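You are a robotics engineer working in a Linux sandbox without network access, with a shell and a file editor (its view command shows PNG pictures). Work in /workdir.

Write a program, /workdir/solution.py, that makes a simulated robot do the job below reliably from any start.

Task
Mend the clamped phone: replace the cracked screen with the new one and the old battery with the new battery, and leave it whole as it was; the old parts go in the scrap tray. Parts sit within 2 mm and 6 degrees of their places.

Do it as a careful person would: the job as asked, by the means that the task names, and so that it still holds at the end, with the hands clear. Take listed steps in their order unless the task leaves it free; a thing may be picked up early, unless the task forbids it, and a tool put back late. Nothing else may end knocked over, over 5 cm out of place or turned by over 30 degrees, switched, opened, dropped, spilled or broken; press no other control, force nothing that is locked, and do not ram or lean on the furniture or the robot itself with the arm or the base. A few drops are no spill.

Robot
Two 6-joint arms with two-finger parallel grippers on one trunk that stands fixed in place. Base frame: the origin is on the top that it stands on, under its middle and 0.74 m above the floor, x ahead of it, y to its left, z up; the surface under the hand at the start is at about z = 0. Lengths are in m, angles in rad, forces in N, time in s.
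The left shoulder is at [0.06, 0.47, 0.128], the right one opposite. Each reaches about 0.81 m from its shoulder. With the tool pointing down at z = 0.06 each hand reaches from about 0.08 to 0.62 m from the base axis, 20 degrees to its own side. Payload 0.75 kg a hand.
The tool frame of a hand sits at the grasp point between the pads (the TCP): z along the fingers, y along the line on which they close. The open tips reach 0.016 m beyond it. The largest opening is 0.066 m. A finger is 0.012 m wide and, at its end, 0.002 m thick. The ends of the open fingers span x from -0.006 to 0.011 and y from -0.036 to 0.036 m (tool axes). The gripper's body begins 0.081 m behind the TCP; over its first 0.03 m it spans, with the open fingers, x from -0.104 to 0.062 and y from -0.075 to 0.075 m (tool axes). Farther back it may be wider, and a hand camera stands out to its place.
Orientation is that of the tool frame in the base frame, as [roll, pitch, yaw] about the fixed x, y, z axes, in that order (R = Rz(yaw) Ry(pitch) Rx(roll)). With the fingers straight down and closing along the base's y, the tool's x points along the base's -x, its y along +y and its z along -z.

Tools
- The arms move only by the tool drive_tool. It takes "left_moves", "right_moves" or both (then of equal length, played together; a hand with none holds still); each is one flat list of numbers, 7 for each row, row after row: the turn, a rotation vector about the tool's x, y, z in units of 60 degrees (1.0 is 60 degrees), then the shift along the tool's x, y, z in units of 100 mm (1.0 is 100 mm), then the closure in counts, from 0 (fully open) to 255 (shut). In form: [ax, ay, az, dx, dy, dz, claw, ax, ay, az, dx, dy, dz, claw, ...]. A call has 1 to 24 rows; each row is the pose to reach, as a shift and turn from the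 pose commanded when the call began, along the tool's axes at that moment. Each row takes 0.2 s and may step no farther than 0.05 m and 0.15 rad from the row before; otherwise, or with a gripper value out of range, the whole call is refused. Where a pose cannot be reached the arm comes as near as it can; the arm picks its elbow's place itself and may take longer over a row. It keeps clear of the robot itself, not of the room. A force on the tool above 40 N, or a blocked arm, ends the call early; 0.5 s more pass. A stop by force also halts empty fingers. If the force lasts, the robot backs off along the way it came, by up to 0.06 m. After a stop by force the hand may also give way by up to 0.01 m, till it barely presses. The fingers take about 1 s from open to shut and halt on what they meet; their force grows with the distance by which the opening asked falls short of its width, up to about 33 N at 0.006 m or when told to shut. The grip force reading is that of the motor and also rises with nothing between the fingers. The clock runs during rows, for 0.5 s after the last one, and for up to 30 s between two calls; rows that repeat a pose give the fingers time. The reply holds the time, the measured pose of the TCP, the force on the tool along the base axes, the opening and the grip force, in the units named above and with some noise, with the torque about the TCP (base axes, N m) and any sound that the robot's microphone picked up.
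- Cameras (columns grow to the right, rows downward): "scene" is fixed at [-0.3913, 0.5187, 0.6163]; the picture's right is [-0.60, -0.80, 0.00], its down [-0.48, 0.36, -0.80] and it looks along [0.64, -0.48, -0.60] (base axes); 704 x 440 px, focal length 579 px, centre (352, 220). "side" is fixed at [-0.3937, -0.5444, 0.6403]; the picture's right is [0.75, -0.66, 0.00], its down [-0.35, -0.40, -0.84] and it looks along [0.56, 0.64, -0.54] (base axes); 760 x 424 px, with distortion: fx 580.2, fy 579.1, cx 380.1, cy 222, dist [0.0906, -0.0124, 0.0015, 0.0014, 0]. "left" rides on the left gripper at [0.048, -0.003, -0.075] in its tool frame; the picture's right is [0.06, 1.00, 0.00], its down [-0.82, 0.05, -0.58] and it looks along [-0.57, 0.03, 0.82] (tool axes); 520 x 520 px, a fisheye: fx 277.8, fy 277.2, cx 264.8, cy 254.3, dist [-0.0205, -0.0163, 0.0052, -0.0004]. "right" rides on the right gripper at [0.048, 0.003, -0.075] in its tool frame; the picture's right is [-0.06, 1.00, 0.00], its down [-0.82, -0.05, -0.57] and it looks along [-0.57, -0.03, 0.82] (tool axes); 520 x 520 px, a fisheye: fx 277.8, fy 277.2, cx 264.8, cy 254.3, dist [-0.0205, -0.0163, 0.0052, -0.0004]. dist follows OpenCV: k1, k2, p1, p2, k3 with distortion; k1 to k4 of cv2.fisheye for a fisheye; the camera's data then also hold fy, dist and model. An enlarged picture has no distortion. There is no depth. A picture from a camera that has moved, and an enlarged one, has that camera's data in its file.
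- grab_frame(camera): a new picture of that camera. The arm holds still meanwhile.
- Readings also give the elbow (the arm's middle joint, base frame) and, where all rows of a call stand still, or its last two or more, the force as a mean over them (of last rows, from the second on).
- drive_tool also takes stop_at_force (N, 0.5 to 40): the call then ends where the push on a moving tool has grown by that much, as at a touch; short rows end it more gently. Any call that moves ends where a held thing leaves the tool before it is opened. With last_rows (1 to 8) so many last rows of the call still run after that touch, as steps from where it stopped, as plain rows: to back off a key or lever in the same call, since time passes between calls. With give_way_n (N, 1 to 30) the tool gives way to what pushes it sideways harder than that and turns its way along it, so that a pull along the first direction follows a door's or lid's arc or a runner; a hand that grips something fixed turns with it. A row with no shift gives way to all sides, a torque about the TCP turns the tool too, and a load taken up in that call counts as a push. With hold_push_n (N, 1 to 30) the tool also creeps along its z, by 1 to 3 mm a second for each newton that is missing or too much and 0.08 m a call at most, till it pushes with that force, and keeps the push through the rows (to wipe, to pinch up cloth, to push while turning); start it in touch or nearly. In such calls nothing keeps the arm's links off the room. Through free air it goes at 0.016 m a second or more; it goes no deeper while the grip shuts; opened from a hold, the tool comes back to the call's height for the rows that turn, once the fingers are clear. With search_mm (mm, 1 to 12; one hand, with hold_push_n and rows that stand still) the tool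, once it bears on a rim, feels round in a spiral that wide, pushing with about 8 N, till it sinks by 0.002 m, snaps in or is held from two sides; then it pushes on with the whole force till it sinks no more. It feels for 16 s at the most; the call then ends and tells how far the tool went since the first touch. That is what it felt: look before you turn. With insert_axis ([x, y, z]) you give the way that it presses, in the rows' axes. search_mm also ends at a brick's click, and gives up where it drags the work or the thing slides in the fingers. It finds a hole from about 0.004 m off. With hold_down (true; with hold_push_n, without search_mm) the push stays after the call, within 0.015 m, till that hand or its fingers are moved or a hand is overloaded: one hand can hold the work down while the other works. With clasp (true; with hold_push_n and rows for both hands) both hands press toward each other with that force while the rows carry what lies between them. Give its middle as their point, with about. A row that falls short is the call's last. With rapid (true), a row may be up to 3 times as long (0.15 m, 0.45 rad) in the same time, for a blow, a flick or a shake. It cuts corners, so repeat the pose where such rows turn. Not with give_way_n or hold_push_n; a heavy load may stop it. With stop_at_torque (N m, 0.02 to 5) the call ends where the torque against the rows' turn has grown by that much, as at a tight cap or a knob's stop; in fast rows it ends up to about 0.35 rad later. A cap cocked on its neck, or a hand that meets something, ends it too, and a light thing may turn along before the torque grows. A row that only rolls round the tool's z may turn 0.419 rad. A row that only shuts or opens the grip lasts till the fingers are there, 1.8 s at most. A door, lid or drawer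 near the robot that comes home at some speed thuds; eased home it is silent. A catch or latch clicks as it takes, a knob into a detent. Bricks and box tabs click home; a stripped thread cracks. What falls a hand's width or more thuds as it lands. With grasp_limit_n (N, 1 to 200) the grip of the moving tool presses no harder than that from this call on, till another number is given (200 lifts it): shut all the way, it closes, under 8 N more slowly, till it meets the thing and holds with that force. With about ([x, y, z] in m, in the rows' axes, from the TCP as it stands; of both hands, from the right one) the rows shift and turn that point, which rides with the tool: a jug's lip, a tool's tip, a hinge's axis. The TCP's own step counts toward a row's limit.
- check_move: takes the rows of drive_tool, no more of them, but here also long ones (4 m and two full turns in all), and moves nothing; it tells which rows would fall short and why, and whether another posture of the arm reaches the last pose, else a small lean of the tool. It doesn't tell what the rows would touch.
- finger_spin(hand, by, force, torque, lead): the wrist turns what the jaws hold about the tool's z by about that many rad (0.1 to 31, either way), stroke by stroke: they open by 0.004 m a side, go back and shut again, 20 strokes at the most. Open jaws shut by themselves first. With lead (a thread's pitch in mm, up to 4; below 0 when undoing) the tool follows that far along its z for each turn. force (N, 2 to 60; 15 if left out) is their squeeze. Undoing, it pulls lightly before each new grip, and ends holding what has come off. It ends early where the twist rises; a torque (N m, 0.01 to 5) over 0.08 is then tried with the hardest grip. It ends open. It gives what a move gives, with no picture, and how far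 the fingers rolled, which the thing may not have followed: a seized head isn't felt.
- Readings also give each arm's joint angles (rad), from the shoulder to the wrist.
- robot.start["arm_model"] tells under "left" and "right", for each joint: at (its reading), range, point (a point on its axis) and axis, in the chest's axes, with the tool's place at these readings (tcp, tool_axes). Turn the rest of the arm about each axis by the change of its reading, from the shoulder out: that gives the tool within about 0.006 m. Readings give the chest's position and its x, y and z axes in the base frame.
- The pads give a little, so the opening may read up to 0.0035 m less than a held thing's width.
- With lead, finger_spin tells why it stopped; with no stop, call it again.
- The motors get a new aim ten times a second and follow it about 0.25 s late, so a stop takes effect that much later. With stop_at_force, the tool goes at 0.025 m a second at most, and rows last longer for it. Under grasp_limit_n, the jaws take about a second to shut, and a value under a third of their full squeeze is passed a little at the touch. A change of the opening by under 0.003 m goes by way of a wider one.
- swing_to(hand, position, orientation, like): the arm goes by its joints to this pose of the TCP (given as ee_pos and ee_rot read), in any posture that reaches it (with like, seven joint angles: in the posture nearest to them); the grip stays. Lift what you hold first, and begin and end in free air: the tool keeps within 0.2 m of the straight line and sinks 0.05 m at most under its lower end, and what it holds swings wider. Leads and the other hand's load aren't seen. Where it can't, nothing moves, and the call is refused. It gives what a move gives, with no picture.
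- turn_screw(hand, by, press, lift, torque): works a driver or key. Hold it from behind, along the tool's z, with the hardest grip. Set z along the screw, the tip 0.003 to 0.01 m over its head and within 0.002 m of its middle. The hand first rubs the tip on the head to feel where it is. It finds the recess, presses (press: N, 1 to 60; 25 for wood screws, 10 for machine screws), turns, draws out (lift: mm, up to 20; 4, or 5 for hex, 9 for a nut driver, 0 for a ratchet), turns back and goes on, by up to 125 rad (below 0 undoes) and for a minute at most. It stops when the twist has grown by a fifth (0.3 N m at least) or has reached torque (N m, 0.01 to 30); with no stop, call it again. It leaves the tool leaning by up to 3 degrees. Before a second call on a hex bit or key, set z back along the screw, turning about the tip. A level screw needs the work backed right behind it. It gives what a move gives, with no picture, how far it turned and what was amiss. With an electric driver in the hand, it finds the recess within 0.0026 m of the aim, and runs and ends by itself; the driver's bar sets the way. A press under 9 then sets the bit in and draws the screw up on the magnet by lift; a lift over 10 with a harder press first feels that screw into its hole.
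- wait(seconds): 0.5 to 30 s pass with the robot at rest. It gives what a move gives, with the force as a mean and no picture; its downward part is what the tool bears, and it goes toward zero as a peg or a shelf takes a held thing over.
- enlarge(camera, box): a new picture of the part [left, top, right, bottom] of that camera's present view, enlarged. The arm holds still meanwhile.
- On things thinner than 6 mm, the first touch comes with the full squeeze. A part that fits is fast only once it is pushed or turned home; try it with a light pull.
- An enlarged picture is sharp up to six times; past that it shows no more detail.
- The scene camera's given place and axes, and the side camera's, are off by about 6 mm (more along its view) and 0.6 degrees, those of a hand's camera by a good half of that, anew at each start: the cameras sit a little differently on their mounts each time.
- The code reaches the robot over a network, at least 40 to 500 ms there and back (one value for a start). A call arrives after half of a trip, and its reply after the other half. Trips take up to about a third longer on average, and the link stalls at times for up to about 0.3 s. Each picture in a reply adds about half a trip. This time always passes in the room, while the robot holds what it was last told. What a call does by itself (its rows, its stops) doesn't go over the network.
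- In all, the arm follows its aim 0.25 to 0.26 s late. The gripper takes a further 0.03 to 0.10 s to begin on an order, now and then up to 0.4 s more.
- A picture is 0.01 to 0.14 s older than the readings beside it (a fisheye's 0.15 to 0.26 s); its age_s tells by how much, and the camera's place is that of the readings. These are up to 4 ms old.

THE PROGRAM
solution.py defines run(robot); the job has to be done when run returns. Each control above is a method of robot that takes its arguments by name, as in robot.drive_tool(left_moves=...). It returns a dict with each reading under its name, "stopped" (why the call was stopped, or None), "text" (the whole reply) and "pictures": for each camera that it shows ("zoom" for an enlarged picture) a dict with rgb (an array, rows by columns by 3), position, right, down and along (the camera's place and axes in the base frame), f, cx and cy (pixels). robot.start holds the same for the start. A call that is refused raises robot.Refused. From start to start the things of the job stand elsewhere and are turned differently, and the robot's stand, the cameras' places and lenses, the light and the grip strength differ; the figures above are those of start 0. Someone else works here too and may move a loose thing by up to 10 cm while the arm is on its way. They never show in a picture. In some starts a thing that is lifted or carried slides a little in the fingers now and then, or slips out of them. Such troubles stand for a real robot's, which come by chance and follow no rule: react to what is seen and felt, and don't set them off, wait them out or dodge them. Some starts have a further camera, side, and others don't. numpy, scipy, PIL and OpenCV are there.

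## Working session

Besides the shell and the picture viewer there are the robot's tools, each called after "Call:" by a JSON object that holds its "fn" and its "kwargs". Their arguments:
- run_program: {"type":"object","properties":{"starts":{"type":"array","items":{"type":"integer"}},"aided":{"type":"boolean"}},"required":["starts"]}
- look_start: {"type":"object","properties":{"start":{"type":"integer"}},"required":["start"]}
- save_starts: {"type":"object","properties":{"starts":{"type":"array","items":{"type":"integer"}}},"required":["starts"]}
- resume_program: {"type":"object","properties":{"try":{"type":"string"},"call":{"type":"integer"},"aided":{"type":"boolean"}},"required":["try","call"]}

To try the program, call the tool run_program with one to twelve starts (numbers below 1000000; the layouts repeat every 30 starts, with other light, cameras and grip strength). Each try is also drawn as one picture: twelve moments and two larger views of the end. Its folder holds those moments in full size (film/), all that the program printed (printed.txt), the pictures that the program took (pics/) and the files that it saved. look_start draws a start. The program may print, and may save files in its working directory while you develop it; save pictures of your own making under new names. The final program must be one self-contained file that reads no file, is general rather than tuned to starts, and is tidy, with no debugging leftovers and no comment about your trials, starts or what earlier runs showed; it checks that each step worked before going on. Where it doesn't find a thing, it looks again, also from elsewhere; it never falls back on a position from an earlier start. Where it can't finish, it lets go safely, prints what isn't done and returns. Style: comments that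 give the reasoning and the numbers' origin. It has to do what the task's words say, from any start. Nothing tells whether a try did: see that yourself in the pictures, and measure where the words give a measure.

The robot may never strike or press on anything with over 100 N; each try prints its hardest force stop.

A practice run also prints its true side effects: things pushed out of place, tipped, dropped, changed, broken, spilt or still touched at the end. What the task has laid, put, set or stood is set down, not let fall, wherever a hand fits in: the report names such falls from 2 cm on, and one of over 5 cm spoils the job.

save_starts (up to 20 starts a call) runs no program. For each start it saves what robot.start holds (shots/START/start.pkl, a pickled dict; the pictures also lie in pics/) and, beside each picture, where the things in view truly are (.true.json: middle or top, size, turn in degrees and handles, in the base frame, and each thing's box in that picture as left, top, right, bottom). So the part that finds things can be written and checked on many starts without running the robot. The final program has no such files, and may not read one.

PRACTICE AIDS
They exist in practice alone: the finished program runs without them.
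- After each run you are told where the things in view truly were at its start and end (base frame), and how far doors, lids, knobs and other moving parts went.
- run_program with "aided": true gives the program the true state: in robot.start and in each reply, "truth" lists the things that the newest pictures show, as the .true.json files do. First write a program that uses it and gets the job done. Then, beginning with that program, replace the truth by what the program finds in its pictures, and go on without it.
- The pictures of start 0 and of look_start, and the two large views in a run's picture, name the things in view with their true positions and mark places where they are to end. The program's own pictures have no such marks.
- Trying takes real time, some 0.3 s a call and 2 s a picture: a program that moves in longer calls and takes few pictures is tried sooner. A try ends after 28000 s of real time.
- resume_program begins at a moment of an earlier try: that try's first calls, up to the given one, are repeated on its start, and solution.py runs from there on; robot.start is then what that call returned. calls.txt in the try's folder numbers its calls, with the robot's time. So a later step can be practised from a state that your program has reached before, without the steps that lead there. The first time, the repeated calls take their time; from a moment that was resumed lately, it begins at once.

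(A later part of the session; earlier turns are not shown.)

Call:
{"fn": "run_program", "kwargs": {"starts": [142,143,144,145,146,147,148,149,150,151,152,153]}}

```text
start 142: the program ran to its end; ended at 767 s after 525 calls; force stops 0; side effects: none; picture: runs/070_start142/film.png
truly, at the start (base frame, m): new battery middle [0.341, 0.202, 0.014], turned -89.0 degrees; new screen middle [0.207, 0.121, 0.006], turned -13.0 degrees; cracked screen middle [0.293, -0.04, 0.027], turned -90.0 degrees; scrap top [0.318, -0.285, 0.004], turned -90.0 degrees; parts board middle [0.299, 0.202, 0.006], turned -89.0 degrees; parts board middle [0.433, -0.04, 0.006], turned -90.0 degrees; scrap tray middle [0.318, -0.285, 0.012], turned -90.0 degrees; leaflet middle [0.614, 0.076, 0.133], turned -87.0 degrees; earpiece middle [0.325, 0.47, 0.007], turned -90.0 degrees; key mat middle [0.261, 0.475, 0.015], turned -90.0 degrees; front shell middle [0.386, 0.515, 0.011], turned -90.0 degrees
truly, at the end (base frame, m): new battery middle [0.293, -0.044, 0.023], turned -90.0 degrees; new screen middle [0.293, -0.04, 0.027], turned -90.0 degrees; cracked screen middle [0.297, -0.283, 0.007], turned -90.0 degrees; old battery middle [0.354, -0.278, 0.006], turned -90.0 degrees; scrap top [0.318, -0.285, 0.004], turned -90.0 degrees; scrap tray middle [0.318, -0.285, 0.012], turned -90.0 degrees; parts board middle [0.299, 0.202, 0.006], turned -89.0 degrees; parts board middle [0.323, 0.515, 0.006], turned -90.0 degrees; front shell middle [0.386, 0.515, 0.011], turned -90.0 degrees; display window middle [0.325, 0.555, 0.013], turned -90.0 degrees; small display middle [0.261, 0.56, 0.014], turned -90.0 degrees; parts board middle [0.433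, -0.04, 0.006], turned -90.0 degrees; back shell middle [0.293, 0.72, 0.018], turned -90.0 degrees; leaflet middle [0.614, 0.076, 0.133], turned -87.0 degrees
Trying again: the cracked screen has left the fingers.
The phone is mended.

start 143: the program ran to its end; ended at 779 s after 517 calls; force stops 0; side effects: none; picture: runs/070_start143/film.png
truly, at the start (base frame, m): new battery middle [0.267, 0.297, 0.014], turned -93.0 degrees; new screen middle [0.103, 0.197, 0.006], turned -163.0 degrees; cracked screen middle [0.243, 0.06, 0.027], turned -90.0 degrees; scrap top [0.268, -0.185, 0.004], turned -90.0 degrees; parts board middle [0.383, 0.06, 0.006], turned -90.0 degrees; scrap tray middle [0.268, -0.185, 0.012], turned -90.0 degrees; leaflet middle [0.559, 0.112, 0.133], turned -90.0 degrees; parts board middle [0.225, 0.301, 0.006], turned -93.0 degrees; earpiece middle [0.275, 0.57, 0.007], turned -90.0 degrees; front shell middle [0.336, 0.615, 0.011], turned -90.0 degrees; key mat middle [0.211, 0.575, 0.015], turned -90.0 degrees; parts board middle [0.273, 0.615, 0.006], turned -90.0 degrees; display window middle [0.275, 0.655, 0.013], turned -90.0 degrees
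truly, at the end (base frame, m): new battery middle [0.243, 0.055, 0.023], turned -90.0 degrees; new screen middle [0.243, 0.06, 0.027], turned -90.0 degrees; cracked screen middle [0.247, -0.185, 0.007], turned -90.0 degrees; old battery middle [0.303, -0.179, 0.006], turned -90.0 degrees; scrap top [0.268, -0.185, 0.004], turned -90.0 degrees; parts board middle [0.225, 0.301, 0.006], turned -93.0 degrees; scrap tray middle [0.268, -0.185, 0.012], turned -90.0 degrees; key mat middle [0.211, 0.575, 0.015], turned -90.0 degrees; front shell middle [0.336, 0.615, 0.011], turned -90.0 degrees; parts board middle [0.273, 0.615, 0.006], turned -90.0 degrees; parts board middle [0.383, 0.06, 0.006], turned -90.0 degrees; display window middle [0.275, 0.655, 0.013], turned -90.0 degrees; leaflet middle [0.559, 0.112, 0.133], turned -90.0 degrees; small display middle [0.211, 0.66, 0.014], turned -90.0 degrees
Trying again: the fingertips are 1.8 mm down the sides of the cracked screen.
Trying again: the coil plate is not where it was.
The phone is mended.

start 144: the program ran to its end; ended at 941 s after 618 calls; force stops 0; side effects: none; picture: runs/070_start144/film.png
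truly, at the start (base frame, m): new battery middle [0.238, 0.256, 0.014], turned -76.0 degrees; new screen middle [0.141, -0.014, 0.006], turned 7.0 degrees; cracked screen middle [0.243, 0.01, 0.027], turned -90.0 degrees; scrap top [0.268, -0.235, 0.004], turned -90.0 degrees; scrap tray middle [0.268, -0.235, 0.012], turned -90.0 degrees; parts board middle [0.383, 0.01, 0.006], turned -90.0 degrees; parts board middle [0.197, 0.248, 0.006], turned -76.0 degrees; leaflet middle [0.565, -0.03, 0.133], turned -86.0 degrees; earpiece middle [0.275, 0.52, 0.007], turned -90.0 degrees
truly, at the end (base frame, m): new battery middle [0.243, 0.005, 0.023], turned -90.0 degrees; new screen middle [0.243, 0.01, 0.027], turned -90.0 degrees; cracked screen middle [0.248, -0.233, 0.007], turned -90.0 degrees; old battery middle [0.303, -0.227, 0.006], turned -90.0 degrees; scrap top [0.268, -0.235, 0.004], turned -90.0 degrees; scrap tray middle [0.268, -0.235, 0.012], turned -90.0 degrees; parts board middle [0.197, 0.248, 0.006], turned -76.0 degrees; key mat middle [0.211, 0.525, 0.015], turned -90.0 degrees; front shell middle [0.336, 0.565, 0.011], turned -90.0 degrees; parts board middle [0.273, 0.565, 0.006], turned -90.0 degrees; display window middle [0.275, 0.605, 0.013], turned -90.0 degrees; parts board middle [0.383, 0.01, 0.006], turned -90.0 degrees; leaflet middle [0.565, -0.03, 0.133], turned -86.0 degrees
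Trying again: the coil plate has left the fingers.
Trying again: the new battery has left the fingers.
The phone is mended.

start 145: the program ran to its end; ended at 1042 s after 635 calls; force stops 0; side effects: none; picture: runs/070_start145/film.png
truly, at the start (base frame, m): new battery middle [0.408, 0.235, 0.014], turned -102.0 degrees; new screen middle [0.469, 0.167, 0.008], turned -97.0 degrees; cracked screen middle [0.293, 0.01, 0.027], turned -90.0 degrees; scrap top [0.318, -0.235, 0.004], turned -90.0 degrees; parts board middle [0.367, 0.245, 0.006], turned -102.0 degrees; scrap tray middle [0.318, -0.235, 0.012], turned -90.0 degrees; parts board middle [0.429, 0.003, 0.006], turned -102.0 degrees; leaflet middle [0.628, -0.017, 0.133], turned -91.0 degrees; earpiece middle [0.325, 0.52, 0.007], turned -90.0 degrees; key mat middle [0.261, 0.525, 0.015], turned -90.0 degrees; front shell middle [0.386, 0.565, 0.011], turned -90.0 degrees; parts board middle [0.323, 0.565, 0.006], turned -90.0 degrees; display window middle [0.325, 0.605, 0.013], turned -90.0 degrees
truly, at the end (base frame, m): new battery middle [0.293, 0.006, 0.023], turned -90.0 degrees; new screen middle [0.293, 0.01, 0.027], turned -90.0 degrees; cracked screen middle [0.297, -0.235, 0.007], turned -90.0 degrees; old battery middle [0.351, -0.229, 0.006], turned -90.0 degrees; scrap top [0.318, -0.235, 0.004], turned -90.0 degrees; scrap tray middle [0.318, -0.235, 0.012], turned -90.0 degrees; parts board middle [0.367, 0.245, 0.006], turned -102.0 degrees; key mat middle [0.261, 0.525, 0.015], turned -90.0 degrees; parts board middle [0.323, 0.565, 0.006], turned -90.0 degrees; front shell middle [0.386, 0.565, 0.011], turned -90.0 degrees; parts board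 middle [0.429, 0.003, 0.006], turned -102.0 degrees
Trying again: the fingertips are 2.0 mm down the sides of the coil plate.
Trying again: the old battery has left the fingers.
Trying again: the new screen has left the fingers.
The phone is mended.

start 146: the program ran to its end; ended at 930 s after 562 calls; force stops 0; side effects: none; picture: runs/070_start146/film.png
truly, at the start (base frame, m): new battery middle [0.373, 0.238, 0.014], turned -86.0 degrees; new screen middle [0.197, 0.156, 0.005], turned -140.0 degrees; cracked screen middle [0.293, -0.04, 0.027], turned -90.0 degrees; scrap top [0.318, -0.285, 0.004], turned -90.0 degrees; parts board middle [0.331, 0.236, 0.006], turned -86.0 degrees; scrap tray middle [0.318, -0.285, 0.012], turned -90.0 degrees; parts board middle [0.433, -0.04, 0.006], turned -90.0 degrees; leaflet middle [0.61, -0.06, 0.133], turned -93.0 degrees; earpiece middle [0.325, 0.47, 0.007], turned -90.0 degrees; key mat middle [0.261, 0.475, 0.015], turned -90.0 degrees; front shell middle [0.386, 0.515, 0.011], turned -90.0 degrees; parts board middle [0.323, 0.515, 0.006], turned -90.0 degrees
truly, at the end (base frame, m): new battery middle [0.293, -0.044, 0.023], turned -90.0 degrees; new screen middle [0.293, -0.04, 0.027], turned -90.0 degrees; cracked screen middle [0.298, -0.285, 0.007], turned -90.0 degrees; old battery middle [0.354, -0.278, 0.006], turned -90.0 degrees; scrap top [0.318, -0.285, 0.004], turned -90.0 degrees; scrap tray middle [0.318, -0.285, 0.012], turned -90.0 degrees; parts board middle [0.331, 0.236, 0.006], turned -86.0 degrees; key mat middle [0.261, 0.475, 0.015], turned -90.0 degrees; earpiece middle [0.325, 0.47, 0.007], turned -90.0 degrees; parts board middle [0.323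, 0.515, 0.006], turned -90.0 degrees; front shell middle [0.386, 0.515, 0.011], turned -90.0 degrees; display window middle [0.325, 0.555, 0.013], turned -90.0 degrees; small display middle [0.261, 0.56, 0.014], turned -90.0 degrees; parts board middle [0.433, -0.04, 0.006], turned -90.0 degrees; leaflet middle [0.61, -0.06, 0.133], turned -93.0 degrees
The phone is mended.

start 147: the program ran to its end; ended at 1134 s after 597 calls; force stops 0; side effects: none; picture: runs/070_start147/film.png
truly, at the start (base frame, m): new battery middle [0.189, 0.256, 0.014], turned -82.0 degrees; new screen middle [0.131, -0.009, 0.006], turned -82.0 degrees; cracked screen middle [0.193, 0.06, 0.027], turned -90.0 degrees; scrap top [0.218, -0.185, 0.004], turned -90.0 degrees; parts board middle [0.333, 0.06, 0.006], turned -90.0 degrees; leaflet middle [0.522, 0.116, 0.133], turned -89.0 degrees; scrap tray middle [0.218, -0.185, 0.012], turned -90.0 degrees; parts board middle [0.147, 0.252, 0.006], turned -82.0 degrees; earpiece middle [0.225, 0.57, 0.007], turned -90.0 degrees
truly, at the end (base frame, m): new battery middle [0.193, 0.056, 0.023], turned -90.0 degrees; connector bracket middle [0.012, -0.068, 0.002], turned -90.0 degrees; coil plate middle [0.098, 0.106, 0.002], turned -90.0 degrees; new screen middle [0.133, 0.004, 0.006], turned -84.0 degrees; cracked screen middle [0.196, -0.183, 0.007], turned -90.0 degrees; old battery middle [0.252, -0.177, 0.006], turned -90.0 degrees; scrap top [0.218, -0.185, 0.004], turned -90.0 degrees; scrap tray middle [0.218, -0.185, 0.012], turned -90.0 degrees; parts board middle [0.147, 0.252, 0.006], turned -82.0 degrees; key mat middle [0.161, 0.575, 0.015], turned -90.0 degrees; front shell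 middle [0.286, 0.615, 0.011], turned -90.0 degrees; leaflet middle [0.522, 0.116, 0.133], turned -89.0 degrees; parts board middle [0.333, 0.06, 0.006], turned -90.0 degrees; parts board middle [0.223, 0.615, 0.006], turned -90.0 degrees; display window middle [0.225, 0.655, 0.013], turned -90.0 degrees; small display middle [0.161, 0.66, 0.014], turned -90.0 degrees
Trying again: the fingertips are 0.0 mm down the sides of the bracket.
Trying again: the bracket is not where it was.
Trying again: no hand could take the bracket where it lay.
Trying again: no hand could take the bracket where it lay.
Trying again: no hand could take the bracket where it lay.
Trying again: no hand could take the bracket where it lay.
Trying again: no hand could take the bracket where it lay.
Trying again: no hand could take the bracket where it lay.
Trying again: no hand could take the bracket where it lay.
Trying again: no hand could take the bracket where it lay.
Trying again: no hand could take the bracket where it lay.
Trying again: no hand could take the bracket where it lay.
Not done: put back the bracket; put back the coil plate; put on the new screen; see that the old parts are still in the tray.

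start 148: the program ran to its end; ended at 691 s after 502 calls; force stops 0; side effects: none; picture: runs/070_start148/film.png
truly, at the start (base frame, m): new battery middle [0.39, 0.23, 0.014], turned -87.0 degrees; new screen middle [0.105, 0.065, 0.003], turned -99.0 degrees; cracked screen middle [0.293, -0.04, 0.027], turned -90.0 degrees; scrap top [0.318, -0.285, 0.004], turned -90.0 degrees; scrap tray middle [0.318, -0.285, 0.012], turned -90.0 degrees; parts board middle [0.348, 0.229, 0.006], turned -87.0 degrees; parts board middle [0.433, -0.04, 0.006], turned -90.0 degrees; leaflet middle [0.613, 0.0, 0.133], turned -94.0 degrees; earpiece middle [0.325, 0.47, 0.007], turned -90.0 degrees; key mat middle [0.261, 0.475, 0.015], turned -90.0 degrees; front shell middle [0.386, 0.515, 0.011], turned -90.0 degrees; parts board middle [0.323, 0.515, 0.006], turned -90.0 degrees
truly, at the end (base frame, m): new battery middle [0.293, -0.044, 0.023], turned -90.0 degrees; connector bracket middle [0.293, -0.005, 0.025], turned -90.0 degrees; coil plate middle [0.293, -0.051, 0.025], turned -90.0 degrees; new screen middle [0.293, -0.04, 0.027], turned -90.0 degrees; cracked screen middle [0.298, -0.284, 0.007], turned -90.0 degrees; old battery middle [0.354, -0.278, 0.006], turned -90.0 degrees; scrap top [0.318, -0.285, 0.004], turned -90.0 degrees; scrap tray middle [0.318, -0.285, 0.012], turned -90.0 degrees; key mat middle [0.261, 0.475, 0.015], turned -90.0 degrees; parts board middle [0.348, 0.229, 0.006], turned -87.0 degrees; parts board middle [0.323, 0.515, 0.006], turned -90.0 degrees; front shell middle [0.386, 0.515, 0.011], turned -90.0 degrees; display window middle [0.325, 0.555, 0.013], turned -90.0 degrees; small display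 middle [0.261, 0.56, 0.014], turned -90.0 degrees; parts board middle [0.433, -0.04, 0.006], turned -90.0 degrees; back shell middle [0.293, 0.72, 0.018], turned -90.0 degrees
The phone is mended.

start 149: the program ran to its end; ended at 605 s after 454 calls; force stops 0; side effects: none; picture: runs/070_start149/film.png
truly, at the start (base frame, m): new battery middle [0.415, 0.212, 0.014], turned -106.0 degrees; new screen middle [0.125, 0.03, 0.003], turned -121.0 degrees; cracked screen middle [0.293, -0.04, 0.027], turned -90.0 degrees; scrap top [0.318, -0.285, 0.004], turned -90.0 degrees; parts board middle [0.375, 0.224, 0.006], turned -106.0 degrees; scrap tray middle [0.318, -0.285, 0.012], turned -90.0 degrees; parts board middle [0.433, -0.04, 0.006], turned -90.0 degrees; leaflet middle [0.622, -0.015, 0.133], turned -87.0 degrees; earpiece middle [0.325, 0.47, 0.007], turned -90.0 degrees; key mat middle [0.261, 0.475, 0.015], turned -90.0 degrees
truly, at the end (base frame, m): new battery middle [0.293, -0.044, 0.023], turned -90.0 degrees; connector bracket middle [0.293, -0.005, 0.025], turned -91.0 degrees; coil plate middle [0.293, -0.051, 0.025], turned -90.0 degrees; new screen middle [0.293, -0.04, 0.027], turned -90.0 degrees; cracked screen middle [0.299, -0.283, 0.007], turned -90.0 degrees; old battery middle [0.354, -0.278, 0.006], turned -90.0 degrees; scrap top [0.318, -0.285, 0.004], turned -90.0 degrees; scrap tray middle [0.318, -0.285, 0.012], turned -90.0 degrees; key mat middle [0.261, 0.475, 0.015], turned -90.0 degrees; parts board middle [0.375, 0.224, 0.006], turned -106.0 degrees; parts board middle [0.323, 0.515, 0.006], turned -90.0 degrees; front shell middle [0.386, 0.515, 0.011], turned -90.0 degrees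; display window middle [0.325, 0.555, 0.013], turned -90.0 degrees; small display middle [0.261, 0.56, 0.014], turned -90.0 degrees; parts board middle [0.433, -0.04, 0.006], turned -90.0 degrees; back shell middle [0.293, 0.72, 0.018], turned -90.0 degrees
The phone is mended.

start 150: the program ran to its end; ended at 677 s after 459 calls; force stops 0; side effects: none; picture: runs/070_start150/film.png
truly, at the start (base frame, m): new battery middle [0.226, 0.227, 0.014], turned -90.0 degrees; new screen middle [0.051, 0.234, 0.006], turned -9.0 degrees; cracked screen middle [0.243, 0.01, 0.027], turned -90.0 degrees; scrap top [0.268, -0.235, 0.004], turned -90.0 degrees; parts board middle [0.383, 0.01, 0.006], turned -90.0 degrees; parts board middle [0.184, 0.229, 0.006], turned -90.0 degrees; scrap tray middle [0.268, -0.235, 0.012], turned -90.0 degrees; leaflet middle [0.57, -0.003, 0.133], turned -92.0 degrees; earpiece middle [0.275, 0.52, 0.007], turned -90.0 degrees; key mat middle [0.211, 0.525, 0.015], turned -90.0 degrees
truly, at the end (base frame, m): new battery middle [0.243, 0.006, 0.023], turned -90.0 degrees; new screen middle [0.243, 0.01, 0.027], turned -90.0 degrees; cracked screen middle [0.248, -0.234, 0.007], turned -90.0 degrees; old battery middle [0.303, -0.228, 0.006], turned -90.0 degrees; scrap top [0.268, -0.235, 0.004], turned -90.0 degrees; scrap tray middle [0.268, -0.235, 0.012], turned -90.0 degrees; parts board middle [0.184, 0.229, 0.006], turned -90.0 degrees; key mat middle [0.211, 0.525, 0.015], turned -90.0 degrees; front shell middle [0.336, 0.565, 0.011], turned -90.0 degrees; parts board middle [0.273, 0.565, 0.006], turned -90.0 degrees; display window middle [0.275, 0.605, 0.013], turned -90.0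 degrees; small display middle [0.211, 0.61, 0.014], turned -90.0 degrees; parts board middle [0.383, 0.01, 0.006], turned -90.0 degrees
The phone is mended.

start 151: the program ran to its end; ended at 721 s after 457 calls; force stops 0; side effects: none; picture: runs/070_start151/film.png
truly, at the start (base frame, m): new battery middle [0.304, 0.269, 0.014], turned -92.0 degrees; new screen middle [0.416, 0.3, 0.003], turned 94.0 degrees; cracked screen middle [0.243, 0.01, 0.027], turned -90.0 degrees; scrap top [0.268, -0.235, 0.004], turned -90.0 degrees; parts board middle [0.383, 0.01, 0.006], turned -90.0 degrees; leaflet middle [0.566, 0.015, 0.133], turned -91.0 degrees; scrap tray middle [0.268, -0.235, 0.012], turned -90.0 degrees; parts board middle [0.262, 0.271, 0.006], turned -92.0 degrees; earpiece middle [0.275, 0.52, 0.007], turned -90.0 degrees; key mat middle [0.211, 0.525, 0.015], turned -90.0 degrees; front shell middle [0.336, 0.565, 0.011], turned -90.0 degrees; parts board middle [0.273, 0.565, 0.006], turned -90.0 degrees
truly, at the end (base frame, m): new battery middle [0.243, 0.006, 0.023], turned -90.0 degrees; new screen middle [0.243, 0.01, 0.027], turned -90.0 degrees; cracked screen middle [0.249, -0.232, 0.007], turned -90.0 degrees; old battery middle [0.304, -0.228, 0.006], turned -90.0 degrees; scrap top [0.268, -0.235, 0.004], turned -90.0 degrees; parts board middle [0.262, 0.271, 0.006], turned -92.0 degrees; scrap tray middle [0.268, -0.235, 0.012], turned -90.0 degrees; earpiece middle [0.275, 0.52, 0.007], turned -90.0 degrees; key mat middle [0.211, 0.525, 0.015], turned -90.0 degrees; front shell middle [0.336, 0.565, 0.011], turned -90.0 degrees; parts board middle [0.273, 0.565, 0.006], turned -90.0 degrees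; display window middle [0.275, 0.605, 0.013], turned -90.0 degrees; small display middle [0.211, 0.61, 0.014], turned -90.0 degrees; parts board middle [0.383, 0.01, 0.006], turned -90.0 degrees; leaflet middle [0.566, 0.015, 0.133], turned -91.0 degrees
The phone is mended.

start 152: the program ran to its end; ended at 1253 s after 774 calls; force stops 0; side effects: none; picture: runs/070_start152/film.png
truly, at the start (base frame, m): new battery middle [0.281, 0.222, 0.014], turned -89.0 degrees; new screen middle [0.102, 0.219, 0.006], turned -156.0 degrees; cracked screen middle [0.193, -0.04, 0.027], turned -90.0 degrees; scrap top [0.218, -0.285, 0.004], turned -90.0 degrees; parts board middle [0.333, -0.04, 0.006], turned -90.0 degrees; parts board middle [0.239, 0.223, 0.006], turned -89.0 degrees; leaflet middle [0.5, 0.005, 0.133], turned -90.0 degrees; scrap tray middle [0.218, -0.285, 0.012], turned -90.0 degrees; earpiece middle [0.225, 0.47, 0.007], turned -90.0 degrees; key mat middle [0.161, 0.475, 0.015], turned -90.0 degrees; front shell middle [0.286, 0.515, 0.011], turned -90.0 degrees; parts board middle [0.223, 0.515, 0.006], turned -90.0 degrees
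truly, at the end (base frame, m): new battery middle [0.193, -0.044, 0.023], turned -90.0 degrees; new screen middle [0.193, -0.04, 0.027], turned -90.0 degrees; cracked screen middle [0.198, -0.283, 0.007], turned -90.0 degrees; old battery middle [0.253, -0.277, 0.006], turned -90.0 degrees; scrap top [0.218, -0.285, 0.004], turned -90.0 degrees; scrap tray middle [0.218, -0.285, 0.012], turned -90.0 degrees; parts board middle [0.239, 0.223, 0.006], turned -89.0 degrees; front shell middle [0.286, 0.515, 0.011], turned -90.0 degrees; key mat middle [0.161, 0.475, 0.015], turned -90.0 degrees; parts board middle [0.223, 0.515, 0.006], turned -90.0 degrees; display window middle [0.225, 0.555, 0.013], turned -90.0 degrees; small display middle [0.161, 0.56, 0.014], turned -90.0 degrees; parts board middle [0.333, -0.04, 0.006], turned -90.0 degrees; leaflet middle [0.5, 0.005, 0.133], turned -90.0 degrees; back shell middle [0.193, 0.72, 0.018], turned -90.0 degrees; leaflet middle [0.467, 0.72, 0.133], turned -90.0 degrees
Trying again: the coil plate is not where it was.
Trying again: a place is out of the arm's reach.
Trying again: a place is out of the arm's reach.
Trying again: a place is out of the arm's reach.
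Trying again: a place is out of the arm's reach.
The phone is mended.

start 153: the program ran to its end; ended at 602 s after 470 calls; force stops 0; side effects: none; picture: runs/070_start153/film.png
truly, at the start (base frame, m): new battery middle [0.35, 0.26, 0.014], turned -117.0 degrees; new screen middle [0.172, 0.058, 0.003], turned 156.0 degrees; cracked screen middle [0.293, 0.01, 0.027], turned -90.0 degrees; scrap top [0.318, -0.235, 0.004], turned -90.0 degrees; parts board middle [0.314, 0.28, 0.006], turned -117.0 degrees; scrap tray middle [0.318, -0.235, 0.012], turned -90.0 degrees; parts board middle [0.433, 0.01, 0.006], turned -90.0 degrees; leaflet middle [0.62, 0.007, 0.133], turned -92.0 degrees; earpiece middle [0.325, 0.52, 0.007], turned -90.0 degrees; key mat middle [0.261, 0.525, 0.015], turned -90.0 degrees; front shell middle [0.386, 0.565, 0.011], turned -90.0 degrees; parts board middle [0.323, 0.565, 0.006], turned -90.0 degrees
truly, at the end (base frame, m): new battery middle [0.293, 0.005, 0.023], turned -90.0 degrees; new screen middle [0.293, 0.01, 0.027], turned -90.0 degrees; cracked screen middle [0.297, -0.233, 0.007], turned -90.0 degrees; old battery middle [0.355, -0.228, 0.006], turned -90.0 degrees; scrap top [0.318, -0.235, 0.004], turned -90.0 degrees; parts board middle [0.314, 0.28, 0.006], turned -117.0 degrees; scrap tray middle [0.318, -0.235, 0.012], turned -90.0 degrees; key mat middle [0.261, 0.525, 0.015], turned -90.0 degrees; parts board middle [0.323, 0.565, 0.006], turned -90.0 degrees; front shell middle [0.386, 0.565, 0.011], turned -90.0 degrees; display window middle [0.325, 0.605, 0.013], turned -90.0 degrees; small display middle [0.261, 0.61, 0.014], turned -90.0 degrees; parts board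 middle [0.433, 0.01, 0.006], turned -90.0 degrees
The phone is mended.
```

View /workdir/runs/070_start147/film.png

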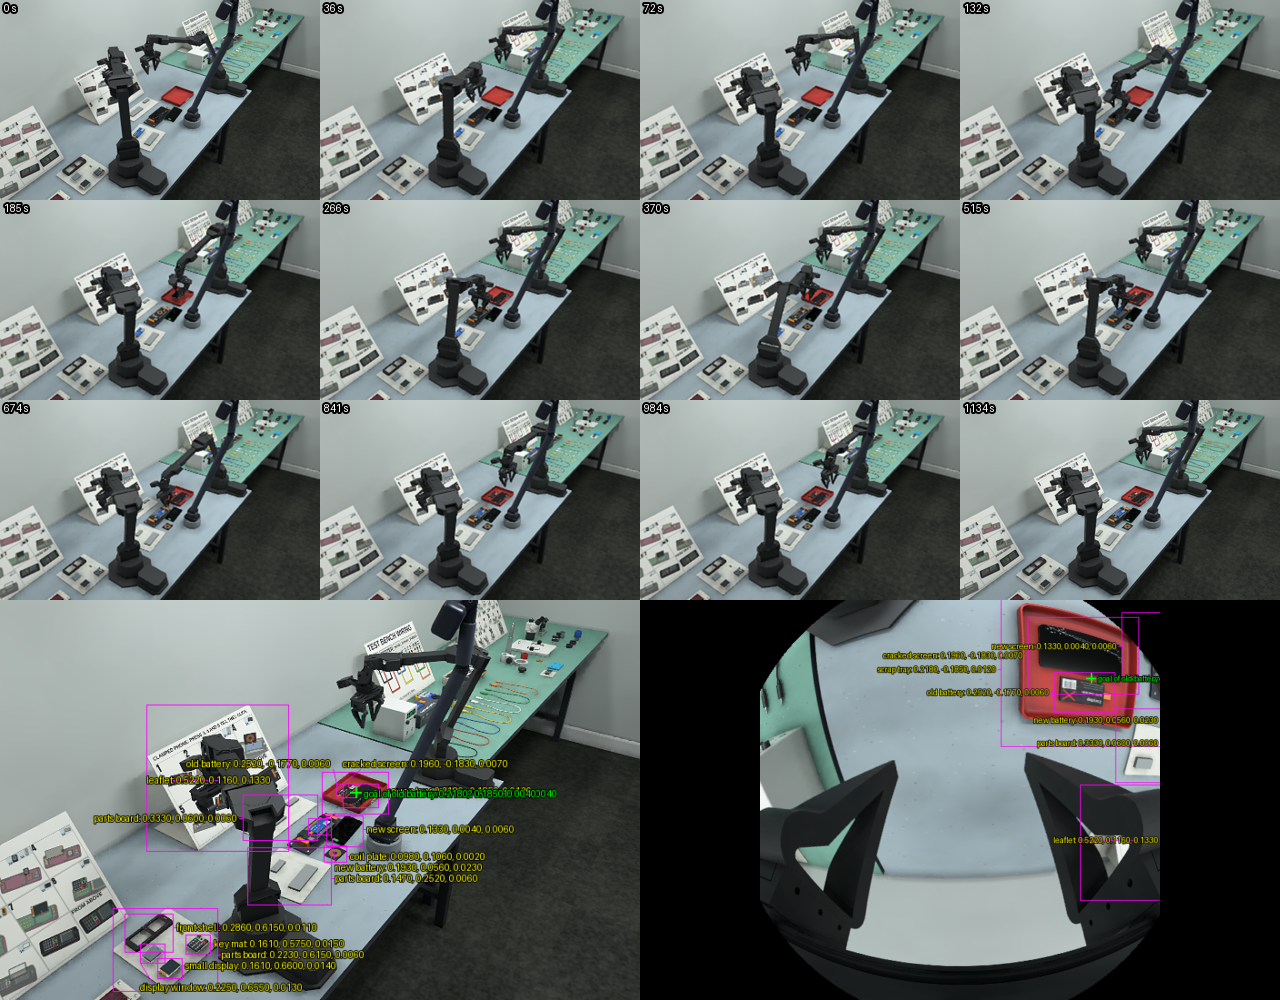

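```bash
cd /workdir; cat src/4_hand.py
```

```text
# -------------------------------------------------------------------------------------------- arms
# The joints are waist, shoulder, elbow, forearm, wrist and roll. Each is a spring toward its command:
# it sags under the arm's weight, and stops short by its friction on whichever side it comes from.
# The figures were measured by moving each joint to and fro with the tool pointing down.

TURNING = [0, 1, 3, 4, 5, 6]  # their places among the seven readings
STIFFNESS = np.array([43, 265, 227, 10.4, 37, 10.4])  # N m / rad
SAG = np.array([[0, 4.3, -9, 0.7, -0.9, 0.4], [0, -52, 0, 0, 0, 0]]) / 1000  # rad, and rad per m of reach
FRICTION = np.array([[4.0, -3.6, 6.4, 2.0, 1.4, 4.0], [0, 33, 0, 0, 0, 0]]) / 1000
LEAST_STEP = np.array([0.8, 0.5, 0.7, 2.0, 1.0, 3.0]) / 1000  # about 0.3 mm at the tips; finer ones only scatter
STILL = np.zeros(6, int)
EASY_REACH = 565  # pointing down at the bench, the arm is stretched straight at 590 mm from its shoulder
LEAST_BEND = 0.45  # the elbow is straight at 0.2, and from near there it could bend either way
OUTWARD = pointing_down(np.pi)  # the camera looks away from the robot


class Chain:
    """An arm's links, from the robot's own model of them, ending in the tip frame."""

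    def __init__(self, start, side):
        model = {key: np.array(value, float) for key, value in start["arm_model"][side].items()}
        chest = pose_of(1000 * np.array(start["chest position"]), rotation_from(start["chest axes"]))
        self.zero, self.limits = model["at"][TURNING], model["range"][TURNING]
        self.points = carry(chest, 1000 * model["point"][TURNING])
        self.axes = unit(model["axis"][TURNING] @ chest[:3, :3].T)
        self.tip = chest @ pose_of(1000 * model["tcp"], rotation_from(model["tool_axes"])) @ TCP_TO_TIP

    def forward(self, joints):
        """The tip's pose, and its shift and turn per rad of each joint."""
        pose, axes, points = np.eye(4), [], []
        for axis, point, rotation in zip(self.axes, self.points, turn(self.axes * (joints - self.zero)[:, None])):
            axes.append(pose[:3, :3] @ axis)
            points.append(carry(pose, point))
            pose = pose @ pose_of(point - rotation @ point, rotation)
        pose = pose @ self.tip
        return pose, np.vstack([np.cross(axes, pose[:3, 3] - points).T, np.transpose(axes)])

    def toward(self, pose, joints, cutoff):
        """The joints' step to the pose, without moves that are under cutoff times as effective as the best."""
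        now, slopes = self.forward(joints)
        miss = np.r_[(pose - now)[:3, 3], turn_vector(pose[:3, :3] @ now[:3, :3].T)]
        lever = np.repeat([1, 300], 3)  # a turn counts by how far it moves the forearm's other end
        return np.linalg.lstsq(slopes * lever[:, None], miss * lever, rcond=cutoff)[0]

    def backward(self, pose, joints):
        """The joint angles, near the given ones, that put the tip at the pose."""
        joints = np.r_[joints[:2], max(joints[2], LEAST_BEND), joints[3:]]
        for _ in range(40):
            step = self.toward(pose, joints, 0)
            if abs(step).max() < 1e-6:
                return joints + step
            joints = joints + step * min(1, 0.3 / abs(step).max())
        raise Trouble("a place is out of the arm's reach")


class Ear:
    """Listens to the phone's catches, which snap as they take and pop as they let go."""

    snapped = False

    def hear(self, reply):
        heard = str(reply.get("heard", ""))
        self.snapped = (self.snapped or "snap" in heard or "click" in heard) and "pop" not in heard


class Hand:
    """An arm with its gripper and camera. Poses are those of the tip frame, as they truly are."""

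    def __init__(self, robot, side, ear):
        self.robot, self.side, self.ear = robot, side, ear
        self.chain = Chain(robot.start, side)
        self.errors = np.zeros(6)  # the true joint angles minus those read
        self.shortfall = np.zeros((3, 6))  # what each joint needs beyond FRICTION, by its way (0, 1, -1)
        self.claw = 0
        # What the fingers hold, by which grasp, its pose in the tip frame, and where the tip was when they took it.
        self.part, self.grasp, self.hold, self.taken_at = None, None, None, None
        self.corrected_at, self.astray = None, False
        self.read(robot.start)
        self.command = self.joints
        self.mount = inverse(self.tip) @ camera_pose(robot.start["pictures"][side])

    def read(self, reply):
        tcp = pose_of(1000 * np.array(reply[self.side + "_ee_pos"]),
                      Rotation.from_euler("xyz", reply[self.side + "_ee_rot"]).as_matrix())
        # The tool's pose is given more finely than the joint angles, so it refines them as far as it depends on them.
        joints = np.array(reply[self.side + "_joint angles"])[TURNING]
        self.joints = joints + self.chain.toward(tcp @ TCP_TO_TIP, joints, 0.03)
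        self.opening = 1000 * reply[self.side + "_opening"]
        self.ear.hear(reply)
        return reply

    def check_hold(self):
        if self.part and self.opening < self.grasp.width - 6:
            part, self.part = self.part, None
            part.pose, part.lost = self.tip @ self.hold, True
            raise Trouble(f"the {part.name} has left the fingers")

    @property
    def tip(self):
        return self.chain.forward(self.joints + self.errors)[0]

    def reach(self, places):
        """How far over the bench the places are from the shoulder."""
        return np.linalg.norm(np.asarray(places)[..., :2] - self.chain.points[0, :2], axis=-1)

    def room(self, pose):
        """How far the gripper at this pose stays from the robot's mast (33 mm in radius) and the arm's turret (60)."""
        outline = carry(pose, GRIPPER_BODY)[:, :2].astype(np.float32)
        return min(-cv2.pointPolygonTest(outline, axis, True) - radius
                   for axis, radius in (((0, 0), 33), (self.chain.points[0, :2].tolist(), 60)))

    def viewpoint(self, place, aside=0.0):
        """The pose for a look from this place: within easy reach, clear of the robot, swung aside by the waist."""
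        shoulder = self.chain.points[0] * (1, 1, 0)
        reach = min(self.reach(place), EASY_REACH - 0.3 * place[2])
        out = turn(aside / reach * UP) @ unit((place - shoulder) * (1, 1, 0))
        poses = [pose_of(shoulder + reach * out + (ahead, 0, place[2]), OUTWARD) for ahead in range(200, -1, -10)]
        return list(takewhile(lambda pose: self.room(pose) > 40, poses))[-1]

    def joints_for(self, pose):
        """The readings that the arm will give at this pose."""
        joints = self.chain.backward(pose, self.joints + self.errors) - self.errors
        joints[5] = (joints[5] + np.pi) % (2 * np.pi) - np.pi
        if np.any(joints < self.chain.limits[:, 0] + 0.02) or np.any(joints > self.chain.limits[:, 1] - 0.02):
            raise Trouble("a place is beyond the range of the arm's joints")
        return joints

    def within_reach(self, pose):
        """The pose, drawn toward the shoulder if the elbow would be all but straight there."""
        inward = unit((self.chain.points[0] - pose[:3, 3]) * (1, 1, 0))
        for nearer in (pose_of(pull * inward) @ pose for pull in range(0, 20, 2)):
            with suppress(Trouble):
                if self.bend(self.joints_for(nearer)) > LEAST_BEND:
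                    return nearer
        return pose

    def bend(self, joints):
        """The elbow's angle at these readings: as read or as it truly is, whichever is nearer to straight (0.2)."""
        return joints[2] + min(0, self.errors[2])

    def command_for(self, joints, way):
        """The command that brings each joint to rest at its angle when it moves the given way."""
        reach = np.array([1, abs(self.chain.forward(joints)[1][2, 1]) / 1000])
        return joints + reach @ SAG + way * (reach @ FRICTION) + self.shortfall[way, range(6)]

    def tcp_at(self, joints):
        return self.chain.forward(joints)[0] @ inverse(TCP_TO_TIP)

    def swing(self, command):
        """Give the joints this command outright."""
        tcp = self.tcp_at(command)
        self.read(self.robot.swing_to(
            hand=self.side, position=(tcp[:3, 3] / 1000).tolist(), like=np.insert(command, 2, 0).tolist(),
            orientation=Rotation.from_matrix(tcp[:3, :3]).as_euler("xyz").tolist()))
        self.command = command

    def drive(self, commands, stride=45):
        """Go through these commands in rows of at most stride mm and 0.13 rad."""
        rows = [self.command]
        for command in commands:
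            change = offset(self.tcp_at(command), self.tcp_at(rows[-1]))
            count = int(max(np.linalg.norm(change[:3]) / stride, np.linalg.norm(change[3:]) / 0.13)) + 1
            rows.extend(np.linspace(rows[-1], command, count + 1)[1:])
        for first in range(1, len(rows), 24):
            moves = []
            for row in rows[first:first + 24]:
                change = offset(self.tcp_at(row), self.tcp_at(rows[first - 1]))
                moves += [*(change[3:] * 3 / np.pi).tolist(), *(change[:3] / 100).tolist(), self.claw]
            reply = self.read(self.robot.drive_tool(**{self.side + "_moves": moves}))
            self.command = rows[first:first + 24][-1]
            # A row that falls short leaves the robot with another command than the one that was given.
            fault = reply["stopped"] or next((reply[key] for key in reply if "out of reach" in key), None)
            if fault:
                self.relax()  # meanwhile the fingers close if they are empty
            self.check_hold()
            if fault:
                raise Trouble(fault)

    def arrive(self, commands, joints):
        """Drive, give the joints time to follow, and then slacken their springs, or they would creep on."""
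        self.drive(commands + 3 * commands[-1:] + [self.command_for(joints, STILL)])

    def relax(self):
        """Stay here without pushing on anything."""
        self.command = self.command_for(self.joints, STILL)
        with suppress(self.robot.Refused):  # hard by the robot's own body, only rows are taken
            self.swing(self.command)

    def step(self, goal):
        """A short move to the goal. Gives the way each joint went and by how much it fell short."""
        wanted = self.joints_for(goal)
        way = way_of(wanted - self.joints)
        self.arrive([self.command_for(np.where(way, wanted, self.joints), way)], wanted)
        return way, wanted - self.joints

    def is_at(self, goal, half, tolerance):
        """Whether a rectangle around the tip is within tolerance of the goal: across, along and up."""
        along, across, up, roll, pitch, yaw = abs(offset(self.tip, goal))
        misses = across + yaw * half[1], along + yaw * half[0], up + roll * half[0] + pitch * half[1]
        return np.all(np.array(misses) <= tolerance)

    def settle(self, goal, half, tolerance):
        """Step through free air till the goal is met; a step lands within about 0.5 mm."""
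        for _ in range(10):
            if self.is_at(goal, half, tolerance):
                return
            way, short = self.step(goal)
            self.shortfall[way, range(6)] += 0.15 * abs(way) * np.clip(short, -0.006, 0.006)
            self.shortfall = np.clip(self.shortfall, -0.005, 0.005)  # any more is an obstacle, not friction

    def touch_down(self, goal, half, tolerance):
        """Step to a goal where something may be met; the arm is so soft that 1 mm too deep is 1 N."""
        for _ in range(3):
            self.step(goal)
            if self.is_at(goal, half, tolerance):
                return

    def yaw_to(self, goal):
        """The turn about the vertical to the goal, the way round that the waist and roll joints allow."""
        return self.chain.forward(self.joints)[1][5, [0, 5]] @ (self.joints_for(goal) - self.joints)[[0, 5]]

    def glide(self, goal, stride=22):
        """Move along a straight line, stride mm a row."""
        goal = self.within_reach(goal)
        start, yaw = self.tip, self.yaw_to(goal)
        lean = turn_vector(turn(-yaw * UP) @ goal[:3, :3] @ start[:3, :3].T)
        shift = (goal - start)[:3, 3]
        count = int(max(np.linalg.norm(shift) / stride, (abs(yaw) + np.linalg.norm(lean)) / 0.1)) + 1
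        joints, commands = self.joints, []
        for share in np.arange(1, count + 1) / count:
            pose = pose_of(start[:3, 3] + share * shift, turn(share * yaw * UP) @ turn(share * lean) @ start[:3, :3])
            before, joints = joints, self.chain.backward(pose, joints + self.errors) - self.errors
            commands.append(self.command_for(joints, way_of(count * (joints - before))))
        self.arrive(commands, joints)

    def push(self, force):
        """Bear straight down with this force (N).

        A command straight below the tool would also push sideways, as the joints differ in stiffness;
        so each joint's spring is wound up by just the torque that the force needs of it.
        """
        torque = -force * self.chain.forward(self.joints)[1][2] / 1000
        way = np.sign(torque).astype(int) * (0, 1, 1, 0, 0, 0)
        self.drive(3 * [self.command_for(self.joints, way) + torque / STIFFNESS], stride=4)

    def open_to(self, width):
        self.claw = int(round(255 * max(0, 1 - width / FULL_OPENING)))
        self.drive([self.command] * 2)

    def snap(self):
        """A picture from the arm at rest; it is older than the readings, and at times the joints creep on."""
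        for _ in range(5):
            before = self.tip
            self.read(self.robot.wait(seconds=0.5))
            self.check_hold()
            if np.linalg.norm((self.tip - before)[:3, 3]) < 0.2:
                break
        return self.robot.grab_frame(camera=self.side)["pictures"][self.side]

    def look(self, focus=None):
        """A whole view and, where that shows more, an enlarged one of the points in focus."""
        whole = self.snap()
        views = [View(whole, self.tip @ self.mount)]
        if focus is not None:
            pixels = views[0].project(focus)
            box = np.clip(np.r_[pixels.min(axis=0), pixels.max(axis=0)], 0, len(whole["rgb"]) - 1).astype(int)
            if 30 < min(box[2:] - box[:2]) and max(box[2:] - box[:2]) < 330:
                zoom = self.robot.enlarge(camera=self.side, box=box.tolist())["pictures"]["zoom"]
                views.append(View(zoom, views[0].pose @ inverse(camera_pose(whole)) @ camera_pose(zoom)))
        for view in views:
            view.blank_fingers(self.tip, self.opening)
        return views

    def find_fingers(self):
        """Find how the camera sits to the open fingers, which is off by a few mm from what is given."""
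        view, shape = View(self.snap(), self.tip @ self.mount), fingers(FULL_OPENING)
        starts = [slide(view, shape, self.tip @ pose_of(depth * UP), 10) for depth in (-5, 0, 5)]
        poses = [fit([view], shape, start, start, (4, 0.005), (12, 8, 6, 4, 3, 2)) for start in starts]
        scores = [agreement([view], shape, pose) for pose in poses]
        if max(scores) > 0.88:
            self.mount = inverse(poses[np.argmax(scores)]) @ view.pose
        return max(scores) > 0.88

    def correct(self, change, views):
        """Take in that the hand, with its views, is truly at change times its believed pose."""
        self.errors = self.chain.backward(change @ self.tip, self.joints + self.errors) - self.joints
        self.corrected_at, self.astray = self.joints, False
        for view in views:
            view.pose = change @ view.pose

    def has_bearings(self):
        """Whether the arm stands about as it did when last corrected, so that its errors are still the same."""
        return self.corrected_at is not None and abs(self.joints - self.corrected_at).max() < 0.2


def way_of(change):
    return np.where(abs(change) > LEAST_STEP, np.sign(change), 0).astype(int)
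```

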